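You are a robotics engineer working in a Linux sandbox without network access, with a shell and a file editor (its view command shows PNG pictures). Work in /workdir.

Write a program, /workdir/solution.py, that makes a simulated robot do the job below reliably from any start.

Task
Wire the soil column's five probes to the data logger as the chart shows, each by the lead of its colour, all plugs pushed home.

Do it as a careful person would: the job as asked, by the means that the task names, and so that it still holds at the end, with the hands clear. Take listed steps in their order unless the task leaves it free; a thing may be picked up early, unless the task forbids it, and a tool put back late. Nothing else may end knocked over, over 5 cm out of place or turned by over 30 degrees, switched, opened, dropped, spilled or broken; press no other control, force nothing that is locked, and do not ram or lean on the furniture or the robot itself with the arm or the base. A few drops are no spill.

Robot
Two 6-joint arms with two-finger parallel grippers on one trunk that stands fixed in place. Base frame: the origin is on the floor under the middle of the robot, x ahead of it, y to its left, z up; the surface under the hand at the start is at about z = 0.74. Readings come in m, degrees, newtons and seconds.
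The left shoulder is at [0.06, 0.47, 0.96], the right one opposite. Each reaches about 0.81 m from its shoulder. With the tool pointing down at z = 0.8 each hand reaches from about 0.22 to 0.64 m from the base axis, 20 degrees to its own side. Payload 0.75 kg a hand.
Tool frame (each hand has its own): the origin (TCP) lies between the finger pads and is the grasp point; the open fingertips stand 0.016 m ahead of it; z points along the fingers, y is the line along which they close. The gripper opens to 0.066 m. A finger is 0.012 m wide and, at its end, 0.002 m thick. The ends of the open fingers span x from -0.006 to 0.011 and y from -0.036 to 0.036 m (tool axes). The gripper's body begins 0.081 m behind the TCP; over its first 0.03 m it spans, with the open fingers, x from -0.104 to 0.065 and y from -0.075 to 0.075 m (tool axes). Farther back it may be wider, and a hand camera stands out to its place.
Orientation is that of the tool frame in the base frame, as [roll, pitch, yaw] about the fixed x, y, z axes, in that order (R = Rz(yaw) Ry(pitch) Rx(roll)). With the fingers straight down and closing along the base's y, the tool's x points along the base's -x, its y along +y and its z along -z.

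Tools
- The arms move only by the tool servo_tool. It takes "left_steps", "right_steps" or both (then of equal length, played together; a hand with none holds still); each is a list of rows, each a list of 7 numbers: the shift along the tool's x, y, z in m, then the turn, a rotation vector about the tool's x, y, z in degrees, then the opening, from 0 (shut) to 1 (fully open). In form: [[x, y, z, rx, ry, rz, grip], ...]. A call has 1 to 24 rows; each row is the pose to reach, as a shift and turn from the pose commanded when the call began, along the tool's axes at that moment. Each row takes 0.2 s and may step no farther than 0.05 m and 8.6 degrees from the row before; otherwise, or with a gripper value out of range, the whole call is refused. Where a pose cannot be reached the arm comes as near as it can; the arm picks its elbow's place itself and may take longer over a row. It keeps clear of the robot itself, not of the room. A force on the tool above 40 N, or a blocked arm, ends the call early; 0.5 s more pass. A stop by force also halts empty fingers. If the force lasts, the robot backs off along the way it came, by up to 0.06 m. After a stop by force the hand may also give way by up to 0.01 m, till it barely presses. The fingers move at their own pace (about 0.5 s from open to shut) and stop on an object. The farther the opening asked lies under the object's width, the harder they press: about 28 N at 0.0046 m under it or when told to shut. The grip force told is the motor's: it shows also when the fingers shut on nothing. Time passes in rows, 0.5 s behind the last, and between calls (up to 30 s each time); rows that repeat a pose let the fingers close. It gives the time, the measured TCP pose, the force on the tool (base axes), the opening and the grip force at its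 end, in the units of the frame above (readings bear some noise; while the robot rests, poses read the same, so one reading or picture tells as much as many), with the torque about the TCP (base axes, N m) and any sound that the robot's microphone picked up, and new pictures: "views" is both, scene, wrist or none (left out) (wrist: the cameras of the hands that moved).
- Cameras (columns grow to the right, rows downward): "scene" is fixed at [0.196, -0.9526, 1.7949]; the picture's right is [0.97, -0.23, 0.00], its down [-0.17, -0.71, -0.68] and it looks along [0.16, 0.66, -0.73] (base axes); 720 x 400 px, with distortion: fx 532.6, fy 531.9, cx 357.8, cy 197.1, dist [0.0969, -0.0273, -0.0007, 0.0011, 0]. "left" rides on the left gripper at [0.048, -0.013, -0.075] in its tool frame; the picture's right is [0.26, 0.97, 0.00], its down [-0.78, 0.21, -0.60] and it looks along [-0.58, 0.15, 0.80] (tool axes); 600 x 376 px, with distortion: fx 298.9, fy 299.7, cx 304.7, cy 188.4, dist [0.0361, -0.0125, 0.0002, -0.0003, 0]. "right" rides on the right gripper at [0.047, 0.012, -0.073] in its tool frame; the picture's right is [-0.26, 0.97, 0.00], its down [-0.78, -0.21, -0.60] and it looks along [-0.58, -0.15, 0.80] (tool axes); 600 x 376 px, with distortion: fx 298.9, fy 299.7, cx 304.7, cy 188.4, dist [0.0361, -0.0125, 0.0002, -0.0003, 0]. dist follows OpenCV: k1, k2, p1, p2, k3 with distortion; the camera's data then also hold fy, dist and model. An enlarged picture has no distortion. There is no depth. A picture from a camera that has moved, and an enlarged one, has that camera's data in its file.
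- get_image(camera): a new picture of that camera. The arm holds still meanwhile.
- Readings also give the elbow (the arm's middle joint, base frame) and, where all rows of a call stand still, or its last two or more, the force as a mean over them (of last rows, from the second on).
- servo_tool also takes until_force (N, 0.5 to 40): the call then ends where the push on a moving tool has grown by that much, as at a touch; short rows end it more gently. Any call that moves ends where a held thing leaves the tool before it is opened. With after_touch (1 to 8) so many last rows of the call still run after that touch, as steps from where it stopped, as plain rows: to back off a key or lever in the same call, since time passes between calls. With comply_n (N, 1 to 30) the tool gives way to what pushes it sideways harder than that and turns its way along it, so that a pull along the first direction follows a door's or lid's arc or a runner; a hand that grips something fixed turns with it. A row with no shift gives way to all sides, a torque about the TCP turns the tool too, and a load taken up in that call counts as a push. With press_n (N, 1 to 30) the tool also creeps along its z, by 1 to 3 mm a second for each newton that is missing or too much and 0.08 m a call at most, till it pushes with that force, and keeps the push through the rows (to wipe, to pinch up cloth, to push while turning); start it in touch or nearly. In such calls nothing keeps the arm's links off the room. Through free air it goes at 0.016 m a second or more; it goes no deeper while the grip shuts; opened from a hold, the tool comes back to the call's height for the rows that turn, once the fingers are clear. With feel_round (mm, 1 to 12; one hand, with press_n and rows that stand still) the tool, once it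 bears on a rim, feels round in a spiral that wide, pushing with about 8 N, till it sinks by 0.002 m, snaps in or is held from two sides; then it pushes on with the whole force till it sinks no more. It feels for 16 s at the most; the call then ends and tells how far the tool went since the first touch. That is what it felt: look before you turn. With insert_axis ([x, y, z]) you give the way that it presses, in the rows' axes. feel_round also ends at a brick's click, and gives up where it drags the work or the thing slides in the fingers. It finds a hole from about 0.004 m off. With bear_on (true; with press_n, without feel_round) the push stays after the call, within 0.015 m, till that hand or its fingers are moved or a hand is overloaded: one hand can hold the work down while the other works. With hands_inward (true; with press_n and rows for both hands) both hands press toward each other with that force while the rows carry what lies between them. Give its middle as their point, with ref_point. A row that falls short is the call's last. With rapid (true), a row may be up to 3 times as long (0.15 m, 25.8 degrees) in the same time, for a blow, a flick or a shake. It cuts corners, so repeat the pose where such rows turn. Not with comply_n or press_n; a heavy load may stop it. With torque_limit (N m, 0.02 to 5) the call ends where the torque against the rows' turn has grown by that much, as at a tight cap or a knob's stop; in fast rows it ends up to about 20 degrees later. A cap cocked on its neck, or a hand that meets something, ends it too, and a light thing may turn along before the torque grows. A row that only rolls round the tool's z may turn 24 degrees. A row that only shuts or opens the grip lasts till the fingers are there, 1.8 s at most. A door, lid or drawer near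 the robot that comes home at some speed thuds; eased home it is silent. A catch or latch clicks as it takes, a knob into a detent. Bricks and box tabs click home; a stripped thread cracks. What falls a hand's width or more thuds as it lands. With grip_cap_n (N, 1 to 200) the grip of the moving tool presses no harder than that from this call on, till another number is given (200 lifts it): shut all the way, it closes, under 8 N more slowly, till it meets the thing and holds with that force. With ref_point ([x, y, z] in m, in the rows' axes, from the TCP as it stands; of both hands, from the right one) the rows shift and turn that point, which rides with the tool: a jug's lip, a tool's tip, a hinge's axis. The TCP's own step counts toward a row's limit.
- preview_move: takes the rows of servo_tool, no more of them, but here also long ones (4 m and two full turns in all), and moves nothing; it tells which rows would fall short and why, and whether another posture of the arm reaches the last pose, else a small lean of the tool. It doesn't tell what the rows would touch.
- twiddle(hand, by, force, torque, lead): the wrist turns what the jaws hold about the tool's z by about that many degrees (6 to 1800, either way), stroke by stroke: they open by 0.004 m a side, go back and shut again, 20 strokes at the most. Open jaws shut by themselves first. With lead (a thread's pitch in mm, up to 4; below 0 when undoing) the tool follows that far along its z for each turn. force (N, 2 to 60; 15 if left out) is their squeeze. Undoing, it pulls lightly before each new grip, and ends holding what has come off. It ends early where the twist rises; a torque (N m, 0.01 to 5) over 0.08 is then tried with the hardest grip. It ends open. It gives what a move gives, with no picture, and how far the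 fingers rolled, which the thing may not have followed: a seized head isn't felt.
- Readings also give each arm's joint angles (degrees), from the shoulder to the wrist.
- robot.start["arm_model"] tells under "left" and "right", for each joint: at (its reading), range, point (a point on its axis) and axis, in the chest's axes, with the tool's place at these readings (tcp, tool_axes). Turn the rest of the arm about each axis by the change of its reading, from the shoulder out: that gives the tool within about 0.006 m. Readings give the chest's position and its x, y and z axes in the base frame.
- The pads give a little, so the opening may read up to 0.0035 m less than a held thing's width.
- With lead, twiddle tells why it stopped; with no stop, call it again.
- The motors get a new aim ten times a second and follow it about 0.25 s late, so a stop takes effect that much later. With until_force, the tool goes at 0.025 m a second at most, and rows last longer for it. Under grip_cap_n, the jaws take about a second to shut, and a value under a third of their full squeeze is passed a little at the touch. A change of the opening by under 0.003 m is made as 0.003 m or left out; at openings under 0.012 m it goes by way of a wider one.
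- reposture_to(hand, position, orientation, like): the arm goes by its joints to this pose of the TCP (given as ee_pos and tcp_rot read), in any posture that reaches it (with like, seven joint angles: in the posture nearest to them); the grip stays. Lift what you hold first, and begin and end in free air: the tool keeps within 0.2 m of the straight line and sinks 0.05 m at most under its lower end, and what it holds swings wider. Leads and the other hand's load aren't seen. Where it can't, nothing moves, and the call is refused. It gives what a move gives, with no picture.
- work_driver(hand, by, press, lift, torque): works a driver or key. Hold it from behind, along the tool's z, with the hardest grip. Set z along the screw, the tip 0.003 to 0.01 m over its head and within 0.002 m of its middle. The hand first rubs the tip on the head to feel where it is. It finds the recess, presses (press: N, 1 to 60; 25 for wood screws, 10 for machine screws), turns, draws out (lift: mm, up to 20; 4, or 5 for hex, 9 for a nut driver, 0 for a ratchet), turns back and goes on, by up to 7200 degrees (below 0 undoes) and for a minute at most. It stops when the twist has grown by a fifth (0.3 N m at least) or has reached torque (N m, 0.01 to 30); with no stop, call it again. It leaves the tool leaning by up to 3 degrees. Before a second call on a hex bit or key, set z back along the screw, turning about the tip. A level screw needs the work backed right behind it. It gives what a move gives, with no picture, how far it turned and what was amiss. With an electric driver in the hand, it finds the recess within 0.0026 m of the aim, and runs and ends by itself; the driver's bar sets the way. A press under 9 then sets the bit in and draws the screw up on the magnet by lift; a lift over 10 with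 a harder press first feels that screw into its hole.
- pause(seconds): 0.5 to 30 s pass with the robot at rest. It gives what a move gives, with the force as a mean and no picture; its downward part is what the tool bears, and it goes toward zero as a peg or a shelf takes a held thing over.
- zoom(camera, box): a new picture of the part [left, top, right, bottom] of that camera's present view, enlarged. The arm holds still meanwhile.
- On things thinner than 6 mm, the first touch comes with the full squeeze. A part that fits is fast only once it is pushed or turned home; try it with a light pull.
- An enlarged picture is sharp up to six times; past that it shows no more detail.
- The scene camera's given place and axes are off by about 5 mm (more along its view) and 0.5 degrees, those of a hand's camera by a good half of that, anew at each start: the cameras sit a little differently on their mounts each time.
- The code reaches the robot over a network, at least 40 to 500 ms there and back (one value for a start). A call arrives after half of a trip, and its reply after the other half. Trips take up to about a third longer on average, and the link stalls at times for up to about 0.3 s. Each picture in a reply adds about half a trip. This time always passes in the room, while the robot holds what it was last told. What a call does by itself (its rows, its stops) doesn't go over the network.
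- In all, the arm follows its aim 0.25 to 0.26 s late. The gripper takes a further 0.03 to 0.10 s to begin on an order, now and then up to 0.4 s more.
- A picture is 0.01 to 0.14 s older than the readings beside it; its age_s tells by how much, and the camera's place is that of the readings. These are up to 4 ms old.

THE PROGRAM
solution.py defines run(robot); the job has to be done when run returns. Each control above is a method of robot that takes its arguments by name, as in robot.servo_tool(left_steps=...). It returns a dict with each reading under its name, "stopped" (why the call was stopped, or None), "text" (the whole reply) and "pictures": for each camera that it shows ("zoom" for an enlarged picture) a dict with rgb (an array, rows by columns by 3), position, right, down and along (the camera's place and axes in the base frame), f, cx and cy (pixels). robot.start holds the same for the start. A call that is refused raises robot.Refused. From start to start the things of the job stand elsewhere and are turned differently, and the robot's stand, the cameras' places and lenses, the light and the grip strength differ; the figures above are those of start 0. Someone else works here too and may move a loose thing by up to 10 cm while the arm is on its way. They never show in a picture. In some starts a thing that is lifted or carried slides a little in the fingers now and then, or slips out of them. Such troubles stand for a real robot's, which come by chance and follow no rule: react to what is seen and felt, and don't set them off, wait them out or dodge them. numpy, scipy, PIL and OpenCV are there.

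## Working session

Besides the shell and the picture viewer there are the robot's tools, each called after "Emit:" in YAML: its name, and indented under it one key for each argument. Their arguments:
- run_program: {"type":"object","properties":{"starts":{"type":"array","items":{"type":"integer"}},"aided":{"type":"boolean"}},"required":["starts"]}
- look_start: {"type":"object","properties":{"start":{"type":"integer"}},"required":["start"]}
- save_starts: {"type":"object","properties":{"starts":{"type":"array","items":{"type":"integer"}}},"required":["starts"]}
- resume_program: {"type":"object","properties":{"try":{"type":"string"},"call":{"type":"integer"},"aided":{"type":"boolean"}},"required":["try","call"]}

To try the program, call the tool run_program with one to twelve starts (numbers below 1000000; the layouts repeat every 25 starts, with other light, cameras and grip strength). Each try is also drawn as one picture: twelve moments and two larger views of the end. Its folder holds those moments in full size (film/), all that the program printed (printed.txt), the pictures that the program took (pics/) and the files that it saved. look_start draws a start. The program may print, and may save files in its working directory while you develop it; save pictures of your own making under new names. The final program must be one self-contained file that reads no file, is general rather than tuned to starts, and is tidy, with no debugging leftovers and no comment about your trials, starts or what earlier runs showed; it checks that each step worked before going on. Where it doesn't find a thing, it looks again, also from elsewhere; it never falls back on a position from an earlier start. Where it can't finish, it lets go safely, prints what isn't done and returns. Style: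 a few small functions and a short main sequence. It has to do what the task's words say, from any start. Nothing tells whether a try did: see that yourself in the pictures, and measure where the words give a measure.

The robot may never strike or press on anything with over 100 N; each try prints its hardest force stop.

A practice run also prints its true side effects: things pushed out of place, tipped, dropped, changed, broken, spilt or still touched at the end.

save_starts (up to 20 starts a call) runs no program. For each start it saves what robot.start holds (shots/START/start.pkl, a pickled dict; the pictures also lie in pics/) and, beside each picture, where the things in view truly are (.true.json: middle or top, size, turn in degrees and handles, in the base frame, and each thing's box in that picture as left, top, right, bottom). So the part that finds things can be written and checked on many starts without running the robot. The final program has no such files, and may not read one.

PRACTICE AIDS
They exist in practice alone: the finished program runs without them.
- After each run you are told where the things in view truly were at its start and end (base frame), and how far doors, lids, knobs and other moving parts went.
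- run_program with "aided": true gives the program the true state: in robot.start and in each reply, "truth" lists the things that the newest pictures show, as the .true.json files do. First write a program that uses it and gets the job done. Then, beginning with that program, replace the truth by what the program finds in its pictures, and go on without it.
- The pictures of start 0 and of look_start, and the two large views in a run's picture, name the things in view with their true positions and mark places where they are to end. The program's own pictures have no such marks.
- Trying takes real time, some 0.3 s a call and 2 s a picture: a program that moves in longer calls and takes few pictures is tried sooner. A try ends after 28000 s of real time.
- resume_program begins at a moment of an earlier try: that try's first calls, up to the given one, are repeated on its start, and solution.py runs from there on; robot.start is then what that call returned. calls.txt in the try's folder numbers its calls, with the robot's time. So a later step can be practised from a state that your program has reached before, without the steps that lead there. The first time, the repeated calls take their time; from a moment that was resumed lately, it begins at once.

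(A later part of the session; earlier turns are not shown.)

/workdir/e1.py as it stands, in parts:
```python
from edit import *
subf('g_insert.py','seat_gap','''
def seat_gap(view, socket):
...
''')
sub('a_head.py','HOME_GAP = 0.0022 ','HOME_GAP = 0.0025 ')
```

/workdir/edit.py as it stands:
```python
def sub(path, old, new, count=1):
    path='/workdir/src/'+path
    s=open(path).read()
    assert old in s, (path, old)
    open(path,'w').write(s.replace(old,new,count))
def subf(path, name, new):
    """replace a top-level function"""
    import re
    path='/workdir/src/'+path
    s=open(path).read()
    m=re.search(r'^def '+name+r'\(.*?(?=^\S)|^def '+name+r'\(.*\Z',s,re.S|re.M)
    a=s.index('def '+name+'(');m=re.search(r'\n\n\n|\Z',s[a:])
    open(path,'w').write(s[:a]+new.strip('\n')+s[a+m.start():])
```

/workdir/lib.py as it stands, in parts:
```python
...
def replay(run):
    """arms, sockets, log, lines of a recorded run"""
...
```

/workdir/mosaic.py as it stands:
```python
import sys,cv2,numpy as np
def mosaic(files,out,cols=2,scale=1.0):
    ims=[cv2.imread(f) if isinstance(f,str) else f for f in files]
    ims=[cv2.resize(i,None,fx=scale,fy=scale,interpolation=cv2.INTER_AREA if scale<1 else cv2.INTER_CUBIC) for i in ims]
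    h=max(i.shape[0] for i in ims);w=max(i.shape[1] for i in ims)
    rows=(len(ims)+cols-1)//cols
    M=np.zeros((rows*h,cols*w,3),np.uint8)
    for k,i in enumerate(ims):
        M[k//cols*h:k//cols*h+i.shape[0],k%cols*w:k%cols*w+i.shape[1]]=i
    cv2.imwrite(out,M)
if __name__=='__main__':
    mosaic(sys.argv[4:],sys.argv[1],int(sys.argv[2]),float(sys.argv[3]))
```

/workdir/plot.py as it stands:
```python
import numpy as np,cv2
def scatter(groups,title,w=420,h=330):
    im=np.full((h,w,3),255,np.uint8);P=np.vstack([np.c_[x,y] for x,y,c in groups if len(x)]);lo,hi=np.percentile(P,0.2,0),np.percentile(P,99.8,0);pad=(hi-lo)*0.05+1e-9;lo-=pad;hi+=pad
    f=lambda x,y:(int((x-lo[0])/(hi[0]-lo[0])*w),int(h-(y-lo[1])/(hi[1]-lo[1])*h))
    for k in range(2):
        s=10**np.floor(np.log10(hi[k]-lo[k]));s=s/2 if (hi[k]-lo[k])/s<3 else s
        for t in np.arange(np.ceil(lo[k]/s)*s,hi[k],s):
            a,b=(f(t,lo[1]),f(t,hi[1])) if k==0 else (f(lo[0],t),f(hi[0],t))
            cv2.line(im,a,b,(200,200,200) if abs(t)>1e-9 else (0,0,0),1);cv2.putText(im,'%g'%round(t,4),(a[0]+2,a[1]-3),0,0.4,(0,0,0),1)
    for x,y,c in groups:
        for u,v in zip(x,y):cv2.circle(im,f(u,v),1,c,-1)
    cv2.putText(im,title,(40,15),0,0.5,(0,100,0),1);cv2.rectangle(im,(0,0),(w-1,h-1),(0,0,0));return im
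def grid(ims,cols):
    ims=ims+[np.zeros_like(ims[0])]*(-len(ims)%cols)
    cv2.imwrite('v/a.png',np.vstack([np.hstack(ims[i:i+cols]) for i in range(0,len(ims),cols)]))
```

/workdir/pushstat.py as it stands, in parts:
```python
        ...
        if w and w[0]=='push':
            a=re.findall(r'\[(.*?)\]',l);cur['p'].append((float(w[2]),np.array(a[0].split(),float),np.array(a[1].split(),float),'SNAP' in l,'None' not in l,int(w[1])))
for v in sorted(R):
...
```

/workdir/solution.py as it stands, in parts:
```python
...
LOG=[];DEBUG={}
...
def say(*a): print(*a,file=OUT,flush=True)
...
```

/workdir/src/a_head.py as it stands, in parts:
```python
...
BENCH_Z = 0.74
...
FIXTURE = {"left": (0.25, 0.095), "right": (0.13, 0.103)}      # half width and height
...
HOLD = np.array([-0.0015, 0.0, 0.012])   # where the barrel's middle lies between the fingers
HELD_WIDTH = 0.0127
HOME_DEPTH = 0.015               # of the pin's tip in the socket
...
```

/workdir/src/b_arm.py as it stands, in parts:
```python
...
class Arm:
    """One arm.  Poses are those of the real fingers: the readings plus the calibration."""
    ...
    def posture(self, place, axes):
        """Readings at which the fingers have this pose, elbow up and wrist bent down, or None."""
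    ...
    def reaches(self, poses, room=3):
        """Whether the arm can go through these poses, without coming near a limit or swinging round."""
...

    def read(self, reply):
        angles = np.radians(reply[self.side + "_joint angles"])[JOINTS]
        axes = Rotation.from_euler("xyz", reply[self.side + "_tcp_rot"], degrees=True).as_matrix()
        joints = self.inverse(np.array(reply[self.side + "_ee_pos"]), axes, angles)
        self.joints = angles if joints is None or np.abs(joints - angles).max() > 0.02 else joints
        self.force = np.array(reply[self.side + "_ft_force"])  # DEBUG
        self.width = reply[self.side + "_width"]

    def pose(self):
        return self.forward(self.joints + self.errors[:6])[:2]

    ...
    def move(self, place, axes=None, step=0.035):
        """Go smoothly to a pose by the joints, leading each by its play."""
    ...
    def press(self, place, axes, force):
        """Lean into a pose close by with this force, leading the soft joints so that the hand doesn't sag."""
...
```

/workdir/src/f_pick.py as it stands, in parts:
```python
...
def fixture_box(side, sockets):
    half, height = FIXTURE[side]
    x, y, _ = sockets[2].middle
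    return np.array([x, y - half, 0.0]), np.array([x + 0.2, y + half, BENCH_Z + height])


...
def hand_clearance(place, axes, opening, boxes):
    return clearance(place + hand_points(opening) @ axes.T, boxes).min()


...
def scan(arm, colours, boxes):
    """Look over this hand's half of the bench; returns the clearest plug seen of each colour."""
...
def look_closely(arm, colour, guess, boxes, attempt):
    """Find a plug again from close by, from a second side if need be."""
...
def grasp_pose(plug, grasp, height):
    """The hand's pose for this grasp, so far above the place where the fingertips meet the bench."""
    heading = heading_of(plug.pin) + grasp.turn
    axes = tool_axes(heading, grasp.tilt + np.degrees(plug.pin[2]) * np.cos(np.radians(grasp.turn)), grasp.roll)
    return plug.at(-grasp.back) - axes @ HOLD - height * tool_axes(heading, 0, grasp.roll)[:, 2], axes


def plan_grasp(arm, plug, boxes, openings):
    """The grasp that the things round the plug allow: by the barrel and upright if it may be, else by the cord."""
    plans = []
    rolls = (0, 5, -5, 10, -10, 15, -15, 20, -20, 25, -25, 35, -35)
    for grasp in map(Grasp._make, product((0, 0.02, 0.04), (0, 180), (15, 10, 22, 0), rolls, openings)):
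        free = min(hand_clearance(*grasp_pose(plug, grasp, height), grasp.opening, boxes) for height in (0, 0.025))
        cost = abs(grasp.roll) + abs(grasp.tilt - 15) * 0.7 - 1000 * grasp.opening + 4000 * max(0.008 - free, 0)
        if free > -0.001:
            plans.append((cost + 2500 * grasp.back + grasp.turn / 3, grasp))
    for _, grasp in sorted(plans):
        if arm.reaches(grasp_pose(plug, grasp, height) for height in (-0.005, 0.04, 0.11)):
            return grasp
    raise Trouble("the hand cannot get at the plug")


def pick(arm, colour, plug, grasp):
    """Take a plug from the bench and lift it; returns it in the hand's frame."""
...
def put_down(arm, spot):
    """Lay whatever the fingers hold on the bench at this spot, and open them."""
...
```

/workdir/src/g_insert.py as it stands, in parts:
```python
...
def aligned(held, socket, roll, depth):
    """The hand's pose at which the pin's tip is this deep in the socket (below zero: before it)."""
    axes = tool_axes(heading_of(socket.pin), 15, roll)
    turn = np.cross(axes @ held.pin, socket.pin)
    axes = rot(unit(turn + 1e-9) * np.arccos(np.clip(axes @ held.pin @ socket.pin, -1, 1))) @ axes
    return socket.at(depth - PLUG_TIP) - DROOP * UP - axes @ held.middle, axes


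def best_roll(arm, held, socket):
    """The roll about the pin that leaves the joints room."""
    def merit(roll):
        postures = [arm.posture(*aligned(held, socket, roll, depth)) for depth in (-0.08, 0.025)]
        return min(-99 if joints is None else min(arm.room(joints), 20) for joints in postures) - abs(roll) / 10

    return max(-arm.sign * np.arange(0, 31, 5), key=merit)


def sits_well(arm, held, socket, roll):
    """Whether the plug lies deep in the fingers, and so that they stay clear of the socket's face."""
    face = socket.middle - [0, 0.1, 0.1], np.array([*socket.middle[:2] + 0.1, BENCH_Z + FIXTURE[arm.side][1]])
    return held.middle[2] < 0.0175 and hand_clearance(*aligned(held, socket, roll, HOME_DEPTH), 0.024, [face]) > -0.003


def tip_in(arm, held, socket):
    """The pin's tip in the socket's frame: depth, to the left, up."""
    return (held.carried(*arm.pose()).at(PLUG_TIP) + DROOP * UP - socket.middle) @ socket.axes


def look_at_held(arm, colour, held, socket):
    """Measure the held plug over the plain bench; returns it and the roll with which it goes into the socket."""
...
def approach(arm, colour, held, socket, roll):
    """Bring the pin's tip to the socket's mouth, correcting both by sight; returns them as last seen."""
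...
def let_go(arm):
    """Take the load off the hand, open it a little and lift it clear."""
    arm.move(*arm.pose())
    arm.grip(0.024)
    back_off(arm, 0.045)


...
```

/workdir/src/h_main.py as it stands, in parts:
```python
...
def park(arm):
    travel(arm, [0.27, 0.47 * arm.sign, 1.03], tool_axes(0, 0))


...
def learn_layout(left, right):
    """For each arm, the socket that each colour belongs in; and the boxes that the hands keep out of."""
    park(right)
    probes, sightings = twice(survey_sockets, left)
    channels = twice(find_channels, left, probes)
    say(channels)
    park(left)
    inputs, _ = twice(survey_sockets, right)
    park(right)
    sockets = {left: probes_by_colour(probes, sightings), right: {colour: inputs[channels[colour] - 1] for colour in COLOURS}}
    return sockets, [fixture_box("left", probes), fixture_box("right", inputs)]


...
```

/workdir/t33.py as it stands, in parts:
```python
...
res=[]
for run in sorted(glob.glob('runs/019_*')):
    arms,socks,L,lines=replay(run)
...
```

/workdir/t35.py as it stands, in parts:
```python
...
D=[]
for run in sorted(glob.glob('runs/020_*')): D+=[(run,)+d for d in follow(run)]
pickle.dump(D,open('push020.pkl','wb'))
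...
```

```bash
cd /workdir && grep -E " cal |== left|held|roll" runs/020_start15/out.txt | head -14 | cut -c1-200; grep -n -E "^ +(24|25)[0-9] " runs/020_start15/calls.txt | head -20 | cut -c1-150; sed -n 245,256p runs/020_start15/calls.txt | cut -c1-150;  grep -E " cal |== left|held|roll" runs/020_start4/out.txt | head -8 | cut -c1-200
```

```text
left cal [ 0.    0.06  0.13  0.3  -1.9  -0.63] [ 0.6 -3.4 -2.7] [-0.44 -0.04 -0.46] [0.5451 0.2791 0.7947 0.0097] 29 [0.15 0.4 ] [5, 5, 3, 2, 2, 2, 2, 3, 3, 2]
right cal [ 0.02  0.64  0.06 -4.01  0.57 -0.72] [ 1.6  2.  -3.3] [-0.09 -0.01 -0.08] [ 0.543  -0.1531  0.7913 -1.3097] 40 [0.14 0.25] [5, 5, 4, 4, 4, 3, 3, 4, 4, 4]
== left green 146 [0.2418 0.4694 0.7449] 90 1.0
== left yellow 171 [0.5251 0.4277 0.7455] 87 0.89
   held 193 [-1.2  0.7 16.8] tilt 12.6 yaw -0.0 0.72 
  roll 0
   held 200 [-1.2  0.7 16.8] tilt 12.6 yaw -0.0 0.72 KEPT 0.72
   held 205 [-1.2  0.7 16.8] tilt 12.6 yaw -0.0 0.72 KEPT 0.69
== left blue 229 [0.4963 0.5392 0.7452] 82 0.91
   held 251 [-2.2  0.9 15.7] tilt 11.6 yaw 0.2 0.77 
  roll 0
   held 260 [-2.2  0.9 15.7] tilt 11.6 yaw 0.2 0.77 KEPT 0.62
   held 265 [-2.2  0.9 15.7] tilt 11.6 yaw 0.2 0.77 KEPT 0.62
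   held 294 [-1.4  1.  15.2] tilt 9.0 yaw 0.0 0.78 
245 333.5 s servo_tool
246 334.4 s servo_tool
247 335.6 s servo_tool
248 337.5 s servo_tool
249 340.4 s servo_tool
250 341.7 s pause
251 341.9 s zoom
252 345.2 s servo_tool
253 346.9 s servo_tool
254 348.1 s pause
255 349.3 s pause
256 350.6 s pause
left cal [-0.02 -0.38  0.14  4.13  0.74 -0.73] [-2.1  1.3 -2. ] [-0.1   0.08 -0.03] [ 0.5328  0.2672  0.7968 -1.512 ] 32 [0.25 0.37] [5, 4, 3, 2, 3, 3, 3, 3, 3, 3]
right cal [-0.   -0.08 -0.27  0.15 -1.51 -1.96] [ 1.6 -1.9 -0.4] [ 0.37 -0.13 -0.05] [ 0.5461 -0.1398  0.797   0.1604] 40 [0.12 0.28] [5, 4, 4, 4, 4, 3, 3, 5, 4, 4]
== left blue 118 [0.4219 0.4991 0.7453] 87 1.0
   held 144 [-2.8  0.9 12.4] tilt 13.1 yaw -0.2 0.78 
  roll 0
   held 153 [-2.8  0.9 12.4] tilt 13.1 yaw -0.2 0.78 KEPT 0.56
   held 158 [-2.8  0.9 12.4] tilt 13.1 yaw -0.2 0.78 KEPT 0.52
   held 188 [-3.   1.2 12.5] tilt 9.7 yaw -0.6 0.84 
```

```bash
cd /workdir && cat > e2.py <<'EOF'
from edit import *
sub('a_head.py','HELD_WIDTH =','''BODY = [(np.array([-1.0, -1.0, 0.0]), np.array([0.175, 1.0, 0.848])),       # the robot's base plate and shoulders
        (np.array([-1.0, 0.4, 0.0]), np.array([0.18, 0.6, 0.93])),
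        (np.array([-1.0, -0.6, 0.0]), np.array([0.18, -0.4, 0.93]))]
HELD_WIDTH =''')
sub('b_arm.py','''    def read(self, reply):''','''    def may_go(self, poses):
        """Whether the robot would let the hand go through these poses."""
        rows = self.rows([self.posture(place, axes) for place, axes in poses])
        return "fall short" not in self.robot.preview_move(**{self.side + "_steps": rows})["text"]

    def read(self, reply):''')
sub('f_pick.py','''    for _, grasp in sorted(plans):
        if arm.reaches(grasp_pose(plug, grasp, height) for height in (-0.005, 0.04, 0.11)):
            return grasp
''','''    for _, grasp in sorted(plans):
        poses = [grasp_pose(plug, grasp, height) for height in (0.11, 0.04, -0.004)]
        if arm.reaches(poses) and arm.may_go(poses):
            return grasp
''')
sub('h_main.py','fixture_box("right", inputs)]','fixture_box("right", inputs), *BODY]')
subf('g_insert.py','best_roll','''
def face_clearance(arm, held, socket, roll):
    """How far the hand stays from the socket's face when it has pushed the plug home."""
    face = socket.middle - [0, 0.1, 0.1], np.array([*socket.middle[:2] + 0.1, BENCH_Z + FIXTURE[arm.side][1]])
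    return hand_clearance(*aligned(held, socket, roll, HOME_DEPTH), 0.024, [face])


def best_roll(arm, held, socket):
    """The roll about the pin that leaves the joints room and keeps the hand off the socket's face."""
    def merit(roll):
        postures = [arm.posture(*aligned(held, socket, roll, depth)) for depth in (-0.08, 0.025)]
        room = min(-99 if joints is None else min(arm.room(joints), 20) for joints in postures)
        return room - abs(roll) / 10 + 2000 * min(face_clearance(arm, held, socket, roll), 0)

    return max(-arm.sign * np.arange(0, 31, 5), key=merit)
''')
subf('g_insert.py','sits_well','''
def sits_well(arm, held, socket, roll):
    """Whether the plug lies deep in the fingers, and so that they stay clear of the socket's face."""
    return held.middle[2] < 0.0175 and face_clearance(arm, held, socket, roll) > -0.003
''')
EOF
python e2.py; cat > exp_push.py <<'EOF'

VARIANTS=[([0.15, 0.2, 0.17, 0.3, 0.29, 3.0],1),([0.3,0.25,0.16,1.0,0.45,3],1),([0.3,0.25,0.16,1.0,0.45,3],0),([0.3,0.2,0.17,0.6,0.33,3],1)]
def push_home(arm, held, socket, roll):
    global SOFTNESS
    DEBUG['n']=DEBUG.get('n',int(arm.robot.start['left_ee_pos'][0]*1e4))+1;variant=DEBUG['n']%len(VARIANTS)
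    SOFTNESS=np.radians(VARIANTS[variant][0])
    force, lead, tip = 3.0, np.zeros(3), tip_in(arm, held, socket)
    say('   tip',(tip*1000).round(1),'variant',variant)
    for _ in range(40):
        place, axes = aligned(held, socket, roll, tip[0])
        reply = arm.press(place + socket.axes @ lead, axes, force * socket.pin)
        last, tip = tip, tip_in(arm, held, socket)
        say('   push',len(LOG)-1,force,(tip*1000).round(1),arm.force,reply['stopped'],'SNAP' if 'snap' in reply['text'] else '','POP' if 'pop' in reply['text'] else '')
        if reply["stopped"] or "snap" in reply["text"]:
            return not reply["stopped"]
        if tip[0] > HOME_DEPTH + 0.008 or force > (13 if tip[0] < 0.005 else 34):
            break
        if tip[0] - last[0] < 0.0012:
            force += 2 if tip[0] < 0.005 else 3
        if VARIANTS[variant][1]: lead = np.clip(lead - tip * [0, 0.5, 0.5], -0.003, 0.003)
    return False
def draw_out(arm, held, socket, roll):
    global SOFTNESS
    SOFTNESS=np.radians(VARIANTS[3][0])
    force=3
    for _ in range(25):
        depth = tip_in(arm, held, socket)[0]
        if depth < -0.003 or force>36: break
        r=arm.press(*aligned(held, socket, roll, depth), -force * socket.pin)
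        t=tip_in(arm, held, socket);say('   pull',force,(t*1000).round(1),arm.force,r['stopped'],[l for l in r['text'].split('\n') if 'heard' in l])
        force=force+4 if t[0]>depth-0.0015 else 4 if t[0]<0.008 else force
    arm.move(*aligned(held, socket, roll, -0.04))
def main(robot):
    left,right=Arm(robot,'left'),Arm(robot,'right')
    sockets,boxes=learn_layout(left,right)
    for arm,colour in ((left,'blue'),(left,'green'),(right,'yellow')):
        try:
            socket=sockets[arm][colour]
            guess=scan(arm,[colour],boxes)[colour]
            say('==',arm.side,colour,len(LOG),guess.middle)
            plug = look_closely(arm, colour, guess, boxes, 0)
            held=pick(arm, colour, plug, plan_grasp(arm, plug, boxes, (0.028, 0.024, 0.021)))
            held, roll = look_at_held(arm, colour, held, socket)
            for k in range(8):
                held, mouth = approach(arm, colour, held, socket, roll)
                if push_home(arm, held, mouth, roll) and k==7: break
                draw_out(arm, held, mouth, roll)
            let_go(arm)
        except Trouble as t:
            say('TROUBLE',t);put_down(arm,[0.38,0.4*arm.sign])
        if colour!='blue':park(arm)
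EOF
cat src/*.py exp_push.py > solution.py
```

```text
(no output)
```

Emit:
run_program:
  starts: [15,4,20,11]
  aided: true

```text
start 15: the program ran to its end; ended at 602 s after 477 calls; force stops 0; side effects: none; picture: runs/022_start15/film.png
truly, at the start (base frame, m): red lead middle [0.371, -0.046, 0.743]; red plug middle [0.388, 0.319, 0.747], turned 6.0 degrees; red plug middle [0.354, -0.41, 0.747], turned -2.0 degrees; yellow lead middle [0.506, 0.063, 0.743]; yellow plug middle [0.519, 0.428, 0.747], turned -1.0 degrees; yellow plug middle [0.493, -0.302, 0.747], turned 166.0 degrees; green lead middle [0.233, 0.106, 0.743]; green plug middle [0.237, 0.471, 0.747], turned 179.0 degrees; green plug middle [0.23, -0.259, 0.747], turned 174.0 degrees; blue lead middle [0.444, 0.178, 0.743]; blue plug middle [0.49, 0.54, 0.747], turned 156.0 degrees; blue plug middle [0.398, -0.184, 0.747], turned 172.0 degrees; white lead middle [0.305, 0.084, 0.743]; white plug middle [0.283, 0.448, 0.747], turned 8.0 degrees; white plug middle [0.325, -0.281, 0.747], turned -178.0 degrees
truly, at the end (base frame, m): red lead middle [0.369, -0.045, 0.743]; red plug middle [0.387, 0.32, 0.747], turned -6.0 degrees; red plug middle [0.354, -0.41, 0.747], turned 164.0 degrees; yellow lead middle [0.456, -0.054, 0.743]; yellow plug middle [0.52, 0.3, 0.747], turned 4.0 degrees; yellow plug middle [0.382, -0.399, 0.747], turned -172.0 degrees; green lead middle [0.246, 0.076, 0.736]; green plug middle [0.373, 0.407, 0.747], turned -13.0 degrees; green plug middle [0.217, -0.262, 0.748], turned -160.0 degrees; blue lead middle [0.43, 0.115, 0.748]; blue plug middle [0.356, 0.388, 0.747], turned -5.0 degrees; blue plug middle [0.388, -0.2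, 0.747], turned 156.0 degrees; white lead middle [0.305, 0.084, 0.743]; white plug middle [0.283, 0.448, 0.747], turned 55.0 degrees; white plug middle [0.326, -0.281, 0.747], turned -179.0 degrees

start 4: the program ran to its end; ended at 472 s after 339 calls; force stops 1, the hardest at 44 N; side effects: sc green lead a is still touched; sc blue lead a is still touched; picture: runs/022_start4/film.png
truly, at the start (base frame, m): red lead middle [0.491, 0.022, 0.743]; red plug middle [0.5, 0.379, 0.747], turned 1.0 degrees; red plug middle [0.487, -0.336, 0.747], turned -5.0 degrees; yellow lead middle [0.47, 0.082, 0.744]; yellow plug middle [0.508, 0.442, 0.747], turned 2.0 degrees; yellow plug middle [0.436, -0.28, 0.747], turned 175.0 degrees; green lead middle [0.259, 0.01, 0.743]; green plug middle [0.288, 0.373, 0.747], turned 175.0 degrees; green plug middle [0.231, -0.354, 0.747], turned 170.0 degrees; blue lead middle [0.408, 0.145, 0.743]; blue plug middle [0.423, 0.51, 0.747], turned 161.0 degrees; blue plug middle [0.392, -0.22, 0.747], turned 177.0 degrees; white lead middle [0.356, 0.124, 0.743]; white plug middle [0.378, 0.489, 0.747], turned 1.0 degrees; white plug middle [0.333, -0.24, 0.747], turned 176.0 degrees
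truly, at the end (base frame, m): red lead middle [0.491, 0.022, 0.743]; red plug middle [0.5, 0.379, 0.747], turned 1.0 degrees; red plug middle [0.487, -0.336, 0.747], turned -2.0 degrees; yellow lead middle [0.47, 0.082, 0.744]; yellow plug middle [0.508, 0.442, 0.747], turned 2.0 degrees; yellow plug middle [0.436, -0.28, 0.747], turned 175.0 degrees; green lead middle [0.31, 0.056, 0.745]; green plug middle [0.394, 0.406, 0.761], turned 145.0 degrees; green plug middle [0.237, -0.298, 0.747], turned -9.0 degrees; blue lead middle [0.397, 0.082, 0.744]; blue plug middle [0.394, 0.416, 0.747], turned 155.0 degrees; blue plug middle [0.385, -0.26, 0.747], turned -27.0 degrees; white lead middle [0.354, 0.125, 0.743]; white plug middle [0.378, 0.489, 0.747], turned 48.0 degrees; white plug middle [0.334, -0.24, 0.747], turned 172.0 degrees
ot))
    ~~~~^^^^^^^^^^^^
  File "solution.py", line 1238, in main
    say('TROUBLE',t);put_down(arm,[0.38,0.4*arm.sign])
                     ~~~~~~~~^^^^^^^^^^^^^^^^^^^^^^^^^
  File "solution.py", line 873, in put_down
    arm.move(*pose)
    ~~~~~~~~^^^^^^^
  File "solution.py", line 216, in move
    raise Trouble(f"the {self.side} arm was stopped")
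<run_path>.Trouble: the left arm was stopped

start 20: the program ran to its end; ended at 646 s after 618 calls; force stops 0; side effects: none; picture: runs/022_start20/film.png
truly, at the start (base frame, m): red lead middle [0.455, -0.036, 0.744]; red plug middle [0.442, 0.326, 0.747], turned -4.0 degrees; red plug middle [0.454, -0.397, 0.747], turned 167.0 degrees; yellow lead middle [0.512, 0.102, 0.743]; yellow plug middle [0.501, 0.465, 0.747], turned 4.0 degrees; yellow plug middle [0.517, -0.261, 0.747], turned 179.0 degrees; green lead middle [0.293, 0.158, 0.743]; green plug middle [0.374, 0.507, 0.747], turned 169.0 degrees; green plug middle [0.242, -0.183, 0.747], turned -162.0 degrees; blue lead middle [0.424, 0.016, 0.743]; blue plug middle [0.439, 0.381, 0.747], turned -6.0 degrees; blue plug middle [0.41, -0.349, 0.747], turned 177.0 degrees; white lead middle [0.285, 0.008, 0.743]; white plug middle [0.238, 0.37, 0.747], turned 10.0 degrees; white plug middle [0.329, -0.354, 0.747], turned -174.0 degrees
truly, at the end (base frame, m): red lead middle [0.454, -0.036, 0.743]; red plug middle [0.442, 0.326, 0.747], turned -3.0 degrees; red plug middle [0.454, -0.397, 0.747], turned 5.0 degrees; yellow lead middle [0.412, -0.055, 0.744]; yellow plug middle [0.482, 0.301, 0.747], turned 169.0 degrees; yellow plug middle [0.372, -0.407, 0.747], turned 17.0 degrees; green lead middle [0.208, 0.101, 0.715]; green plug middle [0.379, 0.382, 0.747], turned 164.0 degrees; green plug middle [0.236, -0.196, 0.747], turned -142.0 degrees; blue lead middle [0.388, 0.051, 0.743]; blue plug middle [0.37, 0.407, 0.747], turned -13.0 degrees; blue plug middle [0.411, -0.311, 0.747], turned 179.0 degrees; white lead middle [0.285, 0.008, 0.743]; white plug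 middle [0.238, 0.37, 0.747], turned 13.0 degrees; white plug middle [0.329, -0.354, 0.747], turned -176.0 degrees

start 11: the program ran to its end; ended at 454 s after 409 calls; force stops 0; side effects: none; picture: runs/022_start11/film.png
truly, at the start (base frame, m): red lead middle [0.416, -0.098, 0.744]; red plug middle [0.488, 0.245, 0.747], turned -39.0 degrees; red plug middle [0.433, -0.46, 0.747], turned -177.0 degrees; yellow lead middle [0.513, -0.084, 0.743]; yellow plug middle [0.55, 0.278, 0.747], turned -4.0 degrees; yellow plug middle [0.488, -0.445, 0.747], turned 4.0 degrees; green lead middle [0.314, -0.036, 0.743]; green plug middle [0.299, 0.329, 0.747], turned -178.0 degrees; green plug middle [0.331, -0.401, 0.747], turned 177.0 degrees; blue lead middle [0.479, 0.026, 0.743]; blue plug middle [0.439, 0.38, 0.747], turned -173.0 degrees; blue plug middle [0.552, -0.321, 0.747], turned 15.0 degrees; white lead middle [0.416, 0.006, 0.743]; white plug middle [0.37, 0.367, 0.747], turned -174.0 degrees; white plug middle [0.456, -0.357, 0.747], turned -175.0 degrees
truly, at the end (base frame, m): red lead middle [0.418, -0.098, 0.744]; red plug middle [0.489, 0.247, 0.747], turned -36.0 degrees; red plug middle [0.434, -0.46, 0.747], turned -179.0 degrees; yellow lead middle [0.469, -0.081, 0.745]; yellow plug middle [0.544, 0.267, 0.747], turned -1.0 degrees; yellow plug middle [0.367, -0.414, 0.747], turned -173.0 degrees; green lead middle [0.347, 0.044, 0.745]; green plug middle [0.355, 0.401, 0.749], turned -150.0 degrees; green plug middle [0.334, -0.316, 0.747], turned 150.0 degrees; blue lead middle [0.43, 0.06, 0.746]; blue plug middle [0.378, 0.38, 0.748], turned -28.0 degrees; blue plug middle [0.531, -0.285, 0.747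], turned -162.0 degrees; white lead middle [0.413, 0.004, 0.743]; white plug middle [0.343, 0.36, 0.747], turned 19.0 degrees; white plug middle [0.456, -0.358, 0.747], turned -175.0 degrees
```

```bash
cd /workdir; for s in 15 4 20 11; do echo "## $s"; grep -v " to \[" runs/022_start$s/out.txt | grep -E "==|held|TROUBLE|plan|grip|tip|SNAP" | cut -c1-100 | grep -v KEPT; done; grep -m14 -E "pull" runs/022_start20/out.txt | cut -c1-160
```

```text
## 15
== left blue 142 [0.4951 0.5378 0.7454]
  plan (0, 0, 15, -15, 0.028)
  grip 0.0124 [-0.0006 -0.0002  0.0138] [-0.7  0.3  6.4]
   held 169 [-1.4  1.2 15.4] tilt 12.1 yaw 0.2 0.81 
   tip [-1.1  0.3 -0.3] variant 1
   push 201 33.0 [23.8  0.3  0.2] [-37.3   7.1  -3.3] None SNAP 
   tip [-1.8 -0.  -0.8] variant 2
   held 256 [-0.7  0.2 10.9] tilt -23.8 yaw -1.2 0.42 
TROUBLE the blue plug sits badly in the fingers
== left green 276 [0.2416 0.4692 0.7449]
  plan (0, 0, 15, 15, 0.028)
  grip 0.0126 [-0.0015  0.0016  0.0147] [ 5.6 -2.2  9.4]
   held 303 [-2.7  1.2 15.7] tilt 12.6 yaw 0.2 0.72 
   held 311 [-3.   1.  16.4] tilt 10.7 yaw 0.2 0.84 
   held 315 [-3.3  1.  17. ] tilt 9.6 yaw 0.1 0.81 
   tip [-1.1  0.7 -2.4] variant 3
   held 350 [-1.5  1.  16.1] tilt 5.3 yaw 0.4 0.88 
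   held 356 [-1.9  0.5 16.8] tilt 4.4 yaw 0.1 0.8 
   tip [-1.4  0.3 -1.3] variant 0
   held 389 [-0.2  0.3 14.8] tilt 1.6 yaw 0.3 0.78 
   held 393 [-0.3  0.6 14.8] tilt 0.9 yaw 0.3 0.81 
   tip [-0.5  1.6 -0.6] variant 1
   push 409 24.0 [17.3  0.4 -1.4] [-33.1   6.3  -2.2] None SNAP 
   held 423 [-2.7  1.3 16.9] tilt -2.7 yaw 1.2 0.72 
   held 429 [-3.1  1.4 17.9] tilt -4.6 yaw 0.7 0.69 
TROUBLE the green plug sits badly in the fingers
== right yellow 444 [ 0.4922 -0.3111  0.7456]
  plan (0, 0, 0, 0, 0.028)
  grip 0.0125 [-0.0006  0.0018  0.0105] [-0.9  0.1  3.1]
   held 468 [-0.3  0.4 10.6] tilt -0.5 yaw 0.1 0.67 
TROUBLE the yellow plug sits badly in the fingers
## 4
== left blue 124 [0.4218 0.4982 0.7453]
  plan (0, 0, 15, 0, 0.028)
  grip 0.0126 [-0.0025  0.0017  0.0128] [-7.7  0.6  3.7]
   held 154 [-2.8  1.  12.8] tilt 13.8 yaw 0.1 0.75 
   tip [ 2.3 -2.3  0.9] variant 3
   push 183 24.0 [16.7  0.6 -0.2] [-24.6   5.8  -1.6] None SNAP 
   held 200 [-2.9  0.8 11.4] tilt 4.6 yaw 0.1 0.62 
   tip [ 1.  -0.9  2.1] variant 0
   push 217 18.0 [15.  -0.2 -0.1] [-18.8   6.   -0.6] None SNAP 
   held 236 [-3.4  0.9 11.2] tilt -4.4 yaw 0.4 0.66 
TROUBLE the blue plug sits badly in the fingers
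== left green 250 [0.2829 0.3651 0.7451]
  plan (0, 0, 15, 0, 0.028)
  grip 0.0126 [-0.0025 -0.0001  0.0123] [-1.4 -0.5 11.4]
   held 274 [-3.7  1.3 12.1] tilt 12.1 yaw -0.5 0.8 
   held 281 [-3.9  0.9 12.6] tilt 10.8 yaw -0.5 0.7 
   held 286 [-4.   1.2 13.1] tilt 11.1 yaw -0.2 0.72 
   tip [-2.2  0.7 -1.3] variant 1
   push 308 33.0 [25.3  0.6  0.7] [-35.6   5.5  -2.5] None SNAP 
   held 327 [ 1.   1.4 14.7] tilt 10.5 yaw 1.2 0.62 
   held 334 [ 4.3  1.1 12.1] tilt -2.6 yaw -0.3 0.69 
TROUBLE the green plug sits badly in the fingers
    held, mouth = approach(arm, colour, held, socket, roll)
    say('TROUBLE',t);put_down(arm,[0.38,0.4*arm.sign])
## 20
== left blue 134 [0.4319 0.3799 0.7453]
  plan (0, 0, 15, 0, 0.028)
  grip 0.0125 [-0.0007 -0.0017  0.0123] [ 2.4 -1.2 11.4]
   held 162 [-0.9 -0.1 11.1] tilt 13.7 yaw 0.3 0.75 
   tip [-1.5  1.7 -0.6] variant 0
   push 190 23.0 [15.   0.6 -0.1] [-19.8   7.7  -2.2] None SNAP 
   held 207 [-1.5 -0.1 10.3] tilt 5.2 yaw -0.2 0.62 
   tip [-1.6  0.5  0.1] variant 1
   push 225 15.0 [15.3  0.3 -0.3] [-16.1   1.4  -3.1] None SNAP 
   tip [-1.   0.2 -1. ] variant 2
   held 272 [-1.6 -0.   9.8] tilt -2.5 yaw 0.4 0.61 
TROUBLE the blue plug sits badly in the fingers
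== left green 289 [0.366  0.5058 0.7454]
  plan (0, 0, 15, 0, 0.028)
  grip 0.0125 [-0.0012 -0.0003  0.012 ] [-2.3 -0.1 15. ]
   held 311 [-2.3  0.  12.7] tilt 13.9 yaw 0.0 0.8 
   held 319 [-2.7  0.1 13. ] tilt 13.2 yaw 0.2 0.77 
   held 324 [-2.7  0.1 12.8] tilt 12.5 yaw 0.0 0.7 
   tip [-1.5 -0.3 -0.8] variant 3
   held 363 [ 4.4  0.7 15.2] tilt 14.8 yaw 2.3 0.61 
   held 369 [ 4.   0.3 14.6] tilt 17.8 yaw 2.6 0.69 
   tip [-1.3 -1.1  2.2] variant 0
   tip [-2.2  1.1 -1.7] variant 1
   held 443 [10.9  1.  15.2] tilt 23.9 yaw 3.8 0.55 
   held 451 [13.2  0.3 12.6] tilt 12.9 yaw 1.1 0.64 
TROUBLE the green plug sits badly in the fingers
== right yellow 468 [ 0.5271 -0.2608  0.7462]
  plan (0, 0, 10, 25, 0.024)
  grip 0.0125 [-0.0015 -0.0014  0.0151] [-6.3 -3.4  5.4]
   held 498 [-1.8 -0.4 15.2] tilt 9.2 yaw -1.1 0.58 
   tip [-0.9 -0.8 -0.2] variant 2
   push 524 17.0 [16.1  0.4  0.3] [-21.9  -3.8   1.3] None SNAP 
   held 539 [-5.6 -1.1 16.1] tilt 14.2 yaw -3.4 0.61 
   held 547 [-5.7 -0.9 16.5] tilt 12.4 yaw -3.2 0.7 
   tip [-3.2 -0.7 -3. ] variant 3
   held 577 [-5.  -1.2 16.8] tilt 7.6 yaw -2.0 0.72 
   held 581 [-5.  -0.9 17.3] tilt 6.5 yaw -1.7 0.7 
   tip [-2.3 -0.1 -0.8] variant 0
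   held 609 [-4.6 -0.9 16.9] tilt 5.2 yaw -2.1 0.73 
TROUBLE the yellow plug sits badly in the fingers
## 11
== left blue 124 [0.4457 0.3862 0.7452]
  plan (0, 0, 15, 0, 0.028)
  grip 0.0126 [-0.0019 -0.0025  0.0121] [-3.  -0.9 13.6]
   held 152 [-1.4  0.7 11.8] tilt 14.7 yaw 1.0 0.75 
   tip [0.1 0.5 0.3] variant 2
   push 179 15.0 [16.4  0.2 -0.4] [-15.6   0.4  -1.8] None SNAP 
   held 198 [-0.7  0.7 15.7] tilt 29.8 yaw 3.3 0.62 
   held 202 [-1.7  0.2 10.8] tilt 3.9 yaw 0.8 0.47 
TROUBLE the blue plug sits badly in the fingers
== left green 215 [0.3054 0.3324 0.7451]
  plan (0, 0, 15, 0, 0.028)
  grip 0.0126 [-0.0012 -0.0004  0.0122] [ 1.4 -1.9  2.3]
   held 239 [-1.9  0.7 12.7] tilt 13.6 yaw 0.1 0.77 
   held 248 [-1.8  0.4 13.1] tilt 12.7 yaw 0.2 0.77 
   held 256 [-1.7  0.2 12.9] tilt 12.8 yaw 0.3 0.73 
   tip [-1.6  0.9 -2.3] variant 3
   push 273 21.0 [16.9 -0.1 -0.4] [-25.4   4.4  -1.4] None SNAP 
   held 289 [-2.   0.4 11.9] tilt 3.9 yaw 0.9 0.75 
   held 295 [-1.9  0.5 11.8] tilt 5.0 yaw 0.9 0.72 
   tip [-1.1 -0.1 -0.6] variant 0
   push 311 24.0 [16.6 -0.1 -0.3] [-29.2   9.2  -2.4] None SNAP 
   held 324 [-1.8  0.2 11.2] tilt -2.1 yaw 1.0 0.75 
TROUBLE the green plug sits badly in the fingers
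== right yellow 339 [ 0.494  -0.4367  0.7454]
  plan (0, 0, 15, 0, 0.028)
  grip 0.0126 [-0.001  -0.0003  0.0123] [-5.2 -1.3  5.8]
   held 358 [-0.7 -0.6 11.7] tilt 14.7 yaw -0.7 0.62 
   held 365 [-0.1 -0.3 11.3] tilt 15.1 yaw -0.7 0.77 
   held 373 [-0.1 -0.2 11.6] tilt 15.4 yaw -1.0 0.69 
   tip [-1.1  0.7 -0.3] variant 1
   push 387 18.0 [14.1  0.3  0.3] [-17.4  -1.   -1.8] None SNAP 
   held 400 [-0.4 -0.1 10.6] tilt 4.5 yaw -1.5 0.73 
TROUBLE the yellow plug sits badly in the fingers
   pull 3 [16.1  0.2 -0.9] [1.  0.5 0.6] None []
   pull 7 [16.   0.  -0.9] [ 7.6 -1.2  2. ] None []
   pull 11 [15.9 -0.  -0.9] [11.8 -1.9  2. ] None []
   pull 15 [15.5 -0.4 -0.9] [16.3 -4.9  0.2] None []
   pull 19 [15.2 -0.5 -0.9] [14.5 -0.5  1.6] None []
   pull 23 [10.  -0.3 -2.6] [12.6  0.   3. ] None []
   pull 23 [ -8.7  -8.7 -11.3] [ 5.6 -3.  -1. ] None ['heard: pop']
   pull 3 [15.7  0.1 -0.1] [ 2.4 -1.6  0.3] None []
   pull 7 [15.6  0.1 -0.1] [ 7.2 -2.2  0.7] None []
   pull 11 [15.6 -0.  -0.1] [ 8.1  1.1 -1. ] None []
   pull 15 [14.5 -0.  -0.4] [7.8 1.6 1.4] None []
   pull 19 [12.5 -0.3 -1.3] [17.  -3.5  3.2] None []
   pull 19 [ 7.9 -0.4 -3.7] [14.4 -1.   2.3] None []
   pull 4 [ 7.3  0.1 -3.8] [10.6 -5.7 -0.9] None []
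```

```bash
cd /workdir && grep -v " to \[" runs/022_start15/out.txt | grep -A19 -m1 "variant 1" | cut -c1-100;  grep -v " to \[" runs/022_start4/out.txt | grep -A19 -m1 "variant 1" | cut -c1-100; grep -v " to \[" runs/022_start20/out.txt | grep -A19 -m1 "variant 3" | cut -c1-100;  grep -v " to \[" runs/022_start20/out.txt | grep -A16 -m1 "variant 2" | cut -c1-100
```

```text
   tip [-1.1  0.3 -0.3] variant 1
   push 185 3.0 [3.2 1.9 1.3] [-7.1  4.8  0.9] None  
   push 186 3.0 [ 6.5  1.  -0.4] [-9.8  6.4  0.8] None  
   push 187 3.0 [ 8.3  0.6 -0.6] [-13.4   6.9   3.8] None  
   push 188 3.0 [10.9  0.7 -0.4] [-12.4   7.4   2.6] None  
   push 189 3.0 [11.   0.6 -0.5] [-18.4   8.8   5.3] None  
   push 190 6.0 [11.4  0.7 -1. ] [-18.1   7.1   5.4] None  
   push 191 9.0 [11.8  0.7 -1.2] [-21.    6.9   5. ] None  
   push 192 12.0 [12.2  0.5 -1.2] [-25.4   9.4   2.6] None  
   push 193 15.0 [12.3  0.5 -1.3] [-25.6   7.8   1.8] None  
   push 194 18.0 [12.6  0.4 -1.2] [-29.1   9.7   1.6] None  
   push 195 21.0 [13.   0.2 -1.4] [-29.1   6.2   0. ] None  
   push 196 24.0 [13.2  0.1 -1.4] [-29.7   6.2  -1.5] None  
   push 197 27.0 [14.4  0.4 -1.1] [-35.3   8.5  -1.4] None  
   push 198 27.0 [14.8  0.3 -1.1] [-36.8   8.3  -2. ] None  
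   push 199 30.0 [15.5  0.5 -1.3] [-34.7   5.2  -1.5] None  
   push 200 33.0 [18.9  0.6 -0.9] [-33.7   4.9  -2.5] None  
   push 201 33.0 [23.8  0.3  0.2] [-37.3   7.1  -3.3] None SNAP 
   pull 3 [23.5  0.8  0.5] [-4.4  4.4 -5.4] None []
   pull 7 [23.5  1.   0.3] [ 7.3 -2.   2.2] None []
   tip [-2.2  0.7 -1.3] variant 1
   push 290 3.0 [1.  1.2 0.1] [-6.2  2.   1.1] None  
   push 291 3.0 [4.6 0.2 0.3] [-8.5  2.9  1.3] None  
   push 292 3.0 [ 6.5  0.3 -0.2] [-10.7   3.6   0.9] None  
   push 293 3.0 [ 8.   0.2 -0.6] [-13.1   5.3   4. ] None  
   push 294 3.0 [ 9.7  0.  -0.6] [-11.    4.2   2.2] None  
   push 295 3.0 [10.6  0.2 -0.5] [-14.    5.1   4. ] None  
   push 296 6.0 [10.7  0.3 -0.6] [-19.2   5.5   2.9] None  
   push 297 9.0 [10.8  0.3 -0.7] [-20.1   5.4   3.4] None  
   push 298 12.0 [11.   0.4 -0.7] [-22.3   5.5   1.8] None  
   push 299 15.0 [11.3  0.6 -0.7] [-21.8   4.4   1.3] None  
   push 300 18.0 [11.8  0.6 -0.7] [-26.7   5.6   1.3] None  
   push 301 21.0 [12.   0.5 -0.8] [-28.9   5.4   0.8] None  
   push 302 24.0 [12.4  0.5 -0.8] [-29.3   4.8   0.4] None  
   push 303 27.0 [12.7  0.4 -0.7] [-34.    6.8  -0.7] None  
   push 304 30.0 [13.1  0.4 -0.7] [-36.4   6.2  -0.9] None  
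   push 305 33.0 [14.7  0.5 -0.1] [-35.7   5.8  -1.2] None  
   push 306 33.0 [17.2  0.5  0.5] [-37.1   6.8  -2.5] None  
   push 307 33.0 [19.2  0.4  0.7] [-37.6   6.3  -0.8] None  
   push 308 33.0 [25.3  0.6  0.7] [-35.6   5.5  -2.5] None SNAP 
   tip [-1.5 -0.3 -0.8] variant 3
   push 328 3.0 [ 2.3 -0.1  1.1] [-6.9  2.8  1.9] None  
   push 329 3.0 [5.1 0.6 0. ] [-8.   3.4  0.5] None  
   push 330 3.0 [ 6.8  0.3 -0.1] [-11.5   4.1   3.4] None  
   push 331 3.0 [ 7.7  0.4 -0. ] [-13.1   4.6   2.6] None  
   push 332 6.0 [10.5  0.4 -0.3] [-10.1   3.6   2.7] None  
   push 333 6.0 [10.8  0.5 -0.5] [-17.5   5.5   3.8] None  
   push 334 9.0 [11.1  0.4 -0.4] [-14.1   3.5   3.8] None  
   push 335 12.0 [11.2  0.4 -0.3] [-20.8   5.    1.2] None  
   push 336 15.0 [11.7  0.7 -0.3] [-23.4   6.1   3. ] None  
   push 337 18.0 [12.3  0.5 -0.5] [-26.3   7.3   2.1] None  
   push 338 21.0 [12.8  0.7 -0.7] [-25.6   4.4   1.2] None  
   push 339 24.0 [13.3  0.7 -0.9] [-31.8   7.8   1. ] None  
   push 340 27.0 [13.7  0.9 -0.9] [-31.6   6.1   0. ] None  
   push 341 30.0 [16.6  0.8 -0.4] [-34.2   6.7  -2.5] None  
   push 342 30.0 [18.4  0.8 -0.1] [-34.1   5.7  -2.6] None  
   push 343 30.0 [20.8  1.1  0.2] [-33.6   6.7  -1.9] None  
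   push 344 30.0 [23.7  1.1  0.7] [-33.2   7.8  -1.7] None  
   pull 3 [24.7  0.6  1.2] [ 8.9 -2.7  1.7] None []
   pull 7 [24.7  0.5  1.3] [10.6 -2.   0.5] None []
   tip [-1.   0.2 -1. ] variant 2
   push 254 3.0 [2.1 0.8 0.6] [-10.9   4.3   1.1] None  
   push 255 3.0 [2.2 0.7 0.2] [-15.1   7.8   3. ] None  
   push 256 5.0 [2.3 0.6 0.1] [-16.4   7.3   3.3] None  
   push 257 7.0 [2.2 0.6 0.1] [-18.2   6.4   3.3] None  
   push 258 9.0 [2.3 0.7 0.1] [-14.8   1.7   4.1] None  
   push 259 11.0 [2.3 0.8 0.1] [-23.    6.2   1.6] None  
   push 260 13.0 [ 2.4  0.7 -0. ] [-18.1   3.    3.4] None  
   push 261 15.0 [ 2.6  0.8 -0. ] [-18.7   1.7   4.3] None  
   pull 3 [ 1.   1.2 -4. ] [ 8.4 -4.6 -2.4] None []
   pull 4 [-2.1  0.6 -6.8] [ 8.1 -4.6 -2.4] None []
   pull 4 [-6.3  0.1 -9. ] [ 9.  -5.8 -2.5] None []
   held 272 [-1.6 -0.   9.8] tilt -2.5 yaw 0.4 0.61 
   socket [-0.9  0.6  0. ] 1.0
TROUBLE the blue plug sits badly in the fingers
== left green 289 [0.366  0.5058 0.7454]
  close 291 [([0.365, 0.506, 0.747], 80, 0.0, 0.88)]
```

```bash
cd /workdir && cat > t37.py <<'EOF'
import lib,sys
from lib import *
rows=[]
for run in sorted(glob.glob('runs/020_*')+glob.glob('runs/019_*')):
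    arms,socks,L,lines=replay(run);cur=None;P=[]
    for l in lines:
        w=l.split()
        if l.startswith('=='): side,col=w[1],w[2]
        if w and w[0]=='held':
            m=np.array(re.findall(r'\[(.*?)\]',l)[0].split(),float);t=float(w[w.index('tilt')+1]);y=float(w[w.index('yaw')+1])
        if w and w[0]=='roll': roll=float(w[1])
        if w and w[0]=='tip': cur=dict(side=side,col=col,m=m,t=t,y=y,roll=roll,p=[],run=run);P.append(cur)
        if w and w[0]=='push':
            a=re.findall(r'\[(.*?)\]',l);cur['p'].append((int(w[1]),float(w[2]),np.array(a[0].split(),float),np.array(a[1].split(),float),'SNAP' in l))
    for c in P:
        st=[p for p in c['p'] if 11<=p[1]<=14 and not p[4] and 8<p[2][0]<14]
        if not st: continue
        p=st[-1];arm=arms[c['side']];arm.read(L[p[0]][2]);pl,R=arm.pose();s=socks[c['side']][c['col']]
        pin=R@np.array([-np.cos(np.radians(c['t'])),np.radians(c['y']),np.sin(np.radians(c['t']))]);pin=np.degrees(pin@s.axes)
        T=np.array(L[p[0]][2][c['side']+'_torque']);sg=arm.sign
        need=c['p'][-1][1] if c['p'][-1][4] else 40
        rows.append([need,p[2][0],p[2][1]*sg,p[2][2],pin[1]*sg,pin[2],p[3][0],p[3][1]*sg,p[3][2],T[1],T[2]*sg,c['m'][0],c['m'][1]*sg,c['m'][2],c['t'],c['y']*sg,abs(c['roll']),s.middle[0],s.middle[1]*sg,sg])
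A=np.array(rows);names='need depth tipy tipz yaw pitch Fx Fy Fz Ty Tz mx my mz tilt hyaw roll sx sy side'.split()
from plot import *
print(len(A))
for k,n in enumerate(names):print(n,round(np.corrcoef(A[:,0],A[:,k])[0,1],2),A[:,k].mean().round(2),A[:,k].std().round(2),end=' | ')
j=np.random.randn(len(A))*0.4
grid([scatter([(A[A[:,-1]==s,k],(A[:,0]+j)[A[:,-1]==s],c) for s,c in((1,(255,0,0)),(-1,(0,0,255)))],names[k],320,240) for k in range(1,17)],4)
EOF
python t37.py
```

```text
162
need 1.0 23.49 6.65 | depth -0.51 10.98 0.9 | tipy -0.13 -0.04 0.36 | tipz -0.21 -0.14 0.44 | yaw -0.03 0.27 0.31 | pitch 0.16 -0.24 0.78 | Fx 0.07 -19.28 3.32 | Fy 0.13 6.81 3.04 | Fz -0.18 2.95 1.66 | Ty -0.24 0.05 0.19 | Tz -0.15 0.06 0.06 | mx -0.22 -0.66 1.72 | my -0.03 0.25 0.45 | mz 0.03 11.84 1.68 | tilt -0.17 13.6 3.03 | hyaw -0.34 0.28 0.42 | roll 0.1 7.93 10.94 | sx -0.19 0.56 0.02 | sy -0.22 0.21 0.1 | side 0.05 0.05 1.0 | 
```

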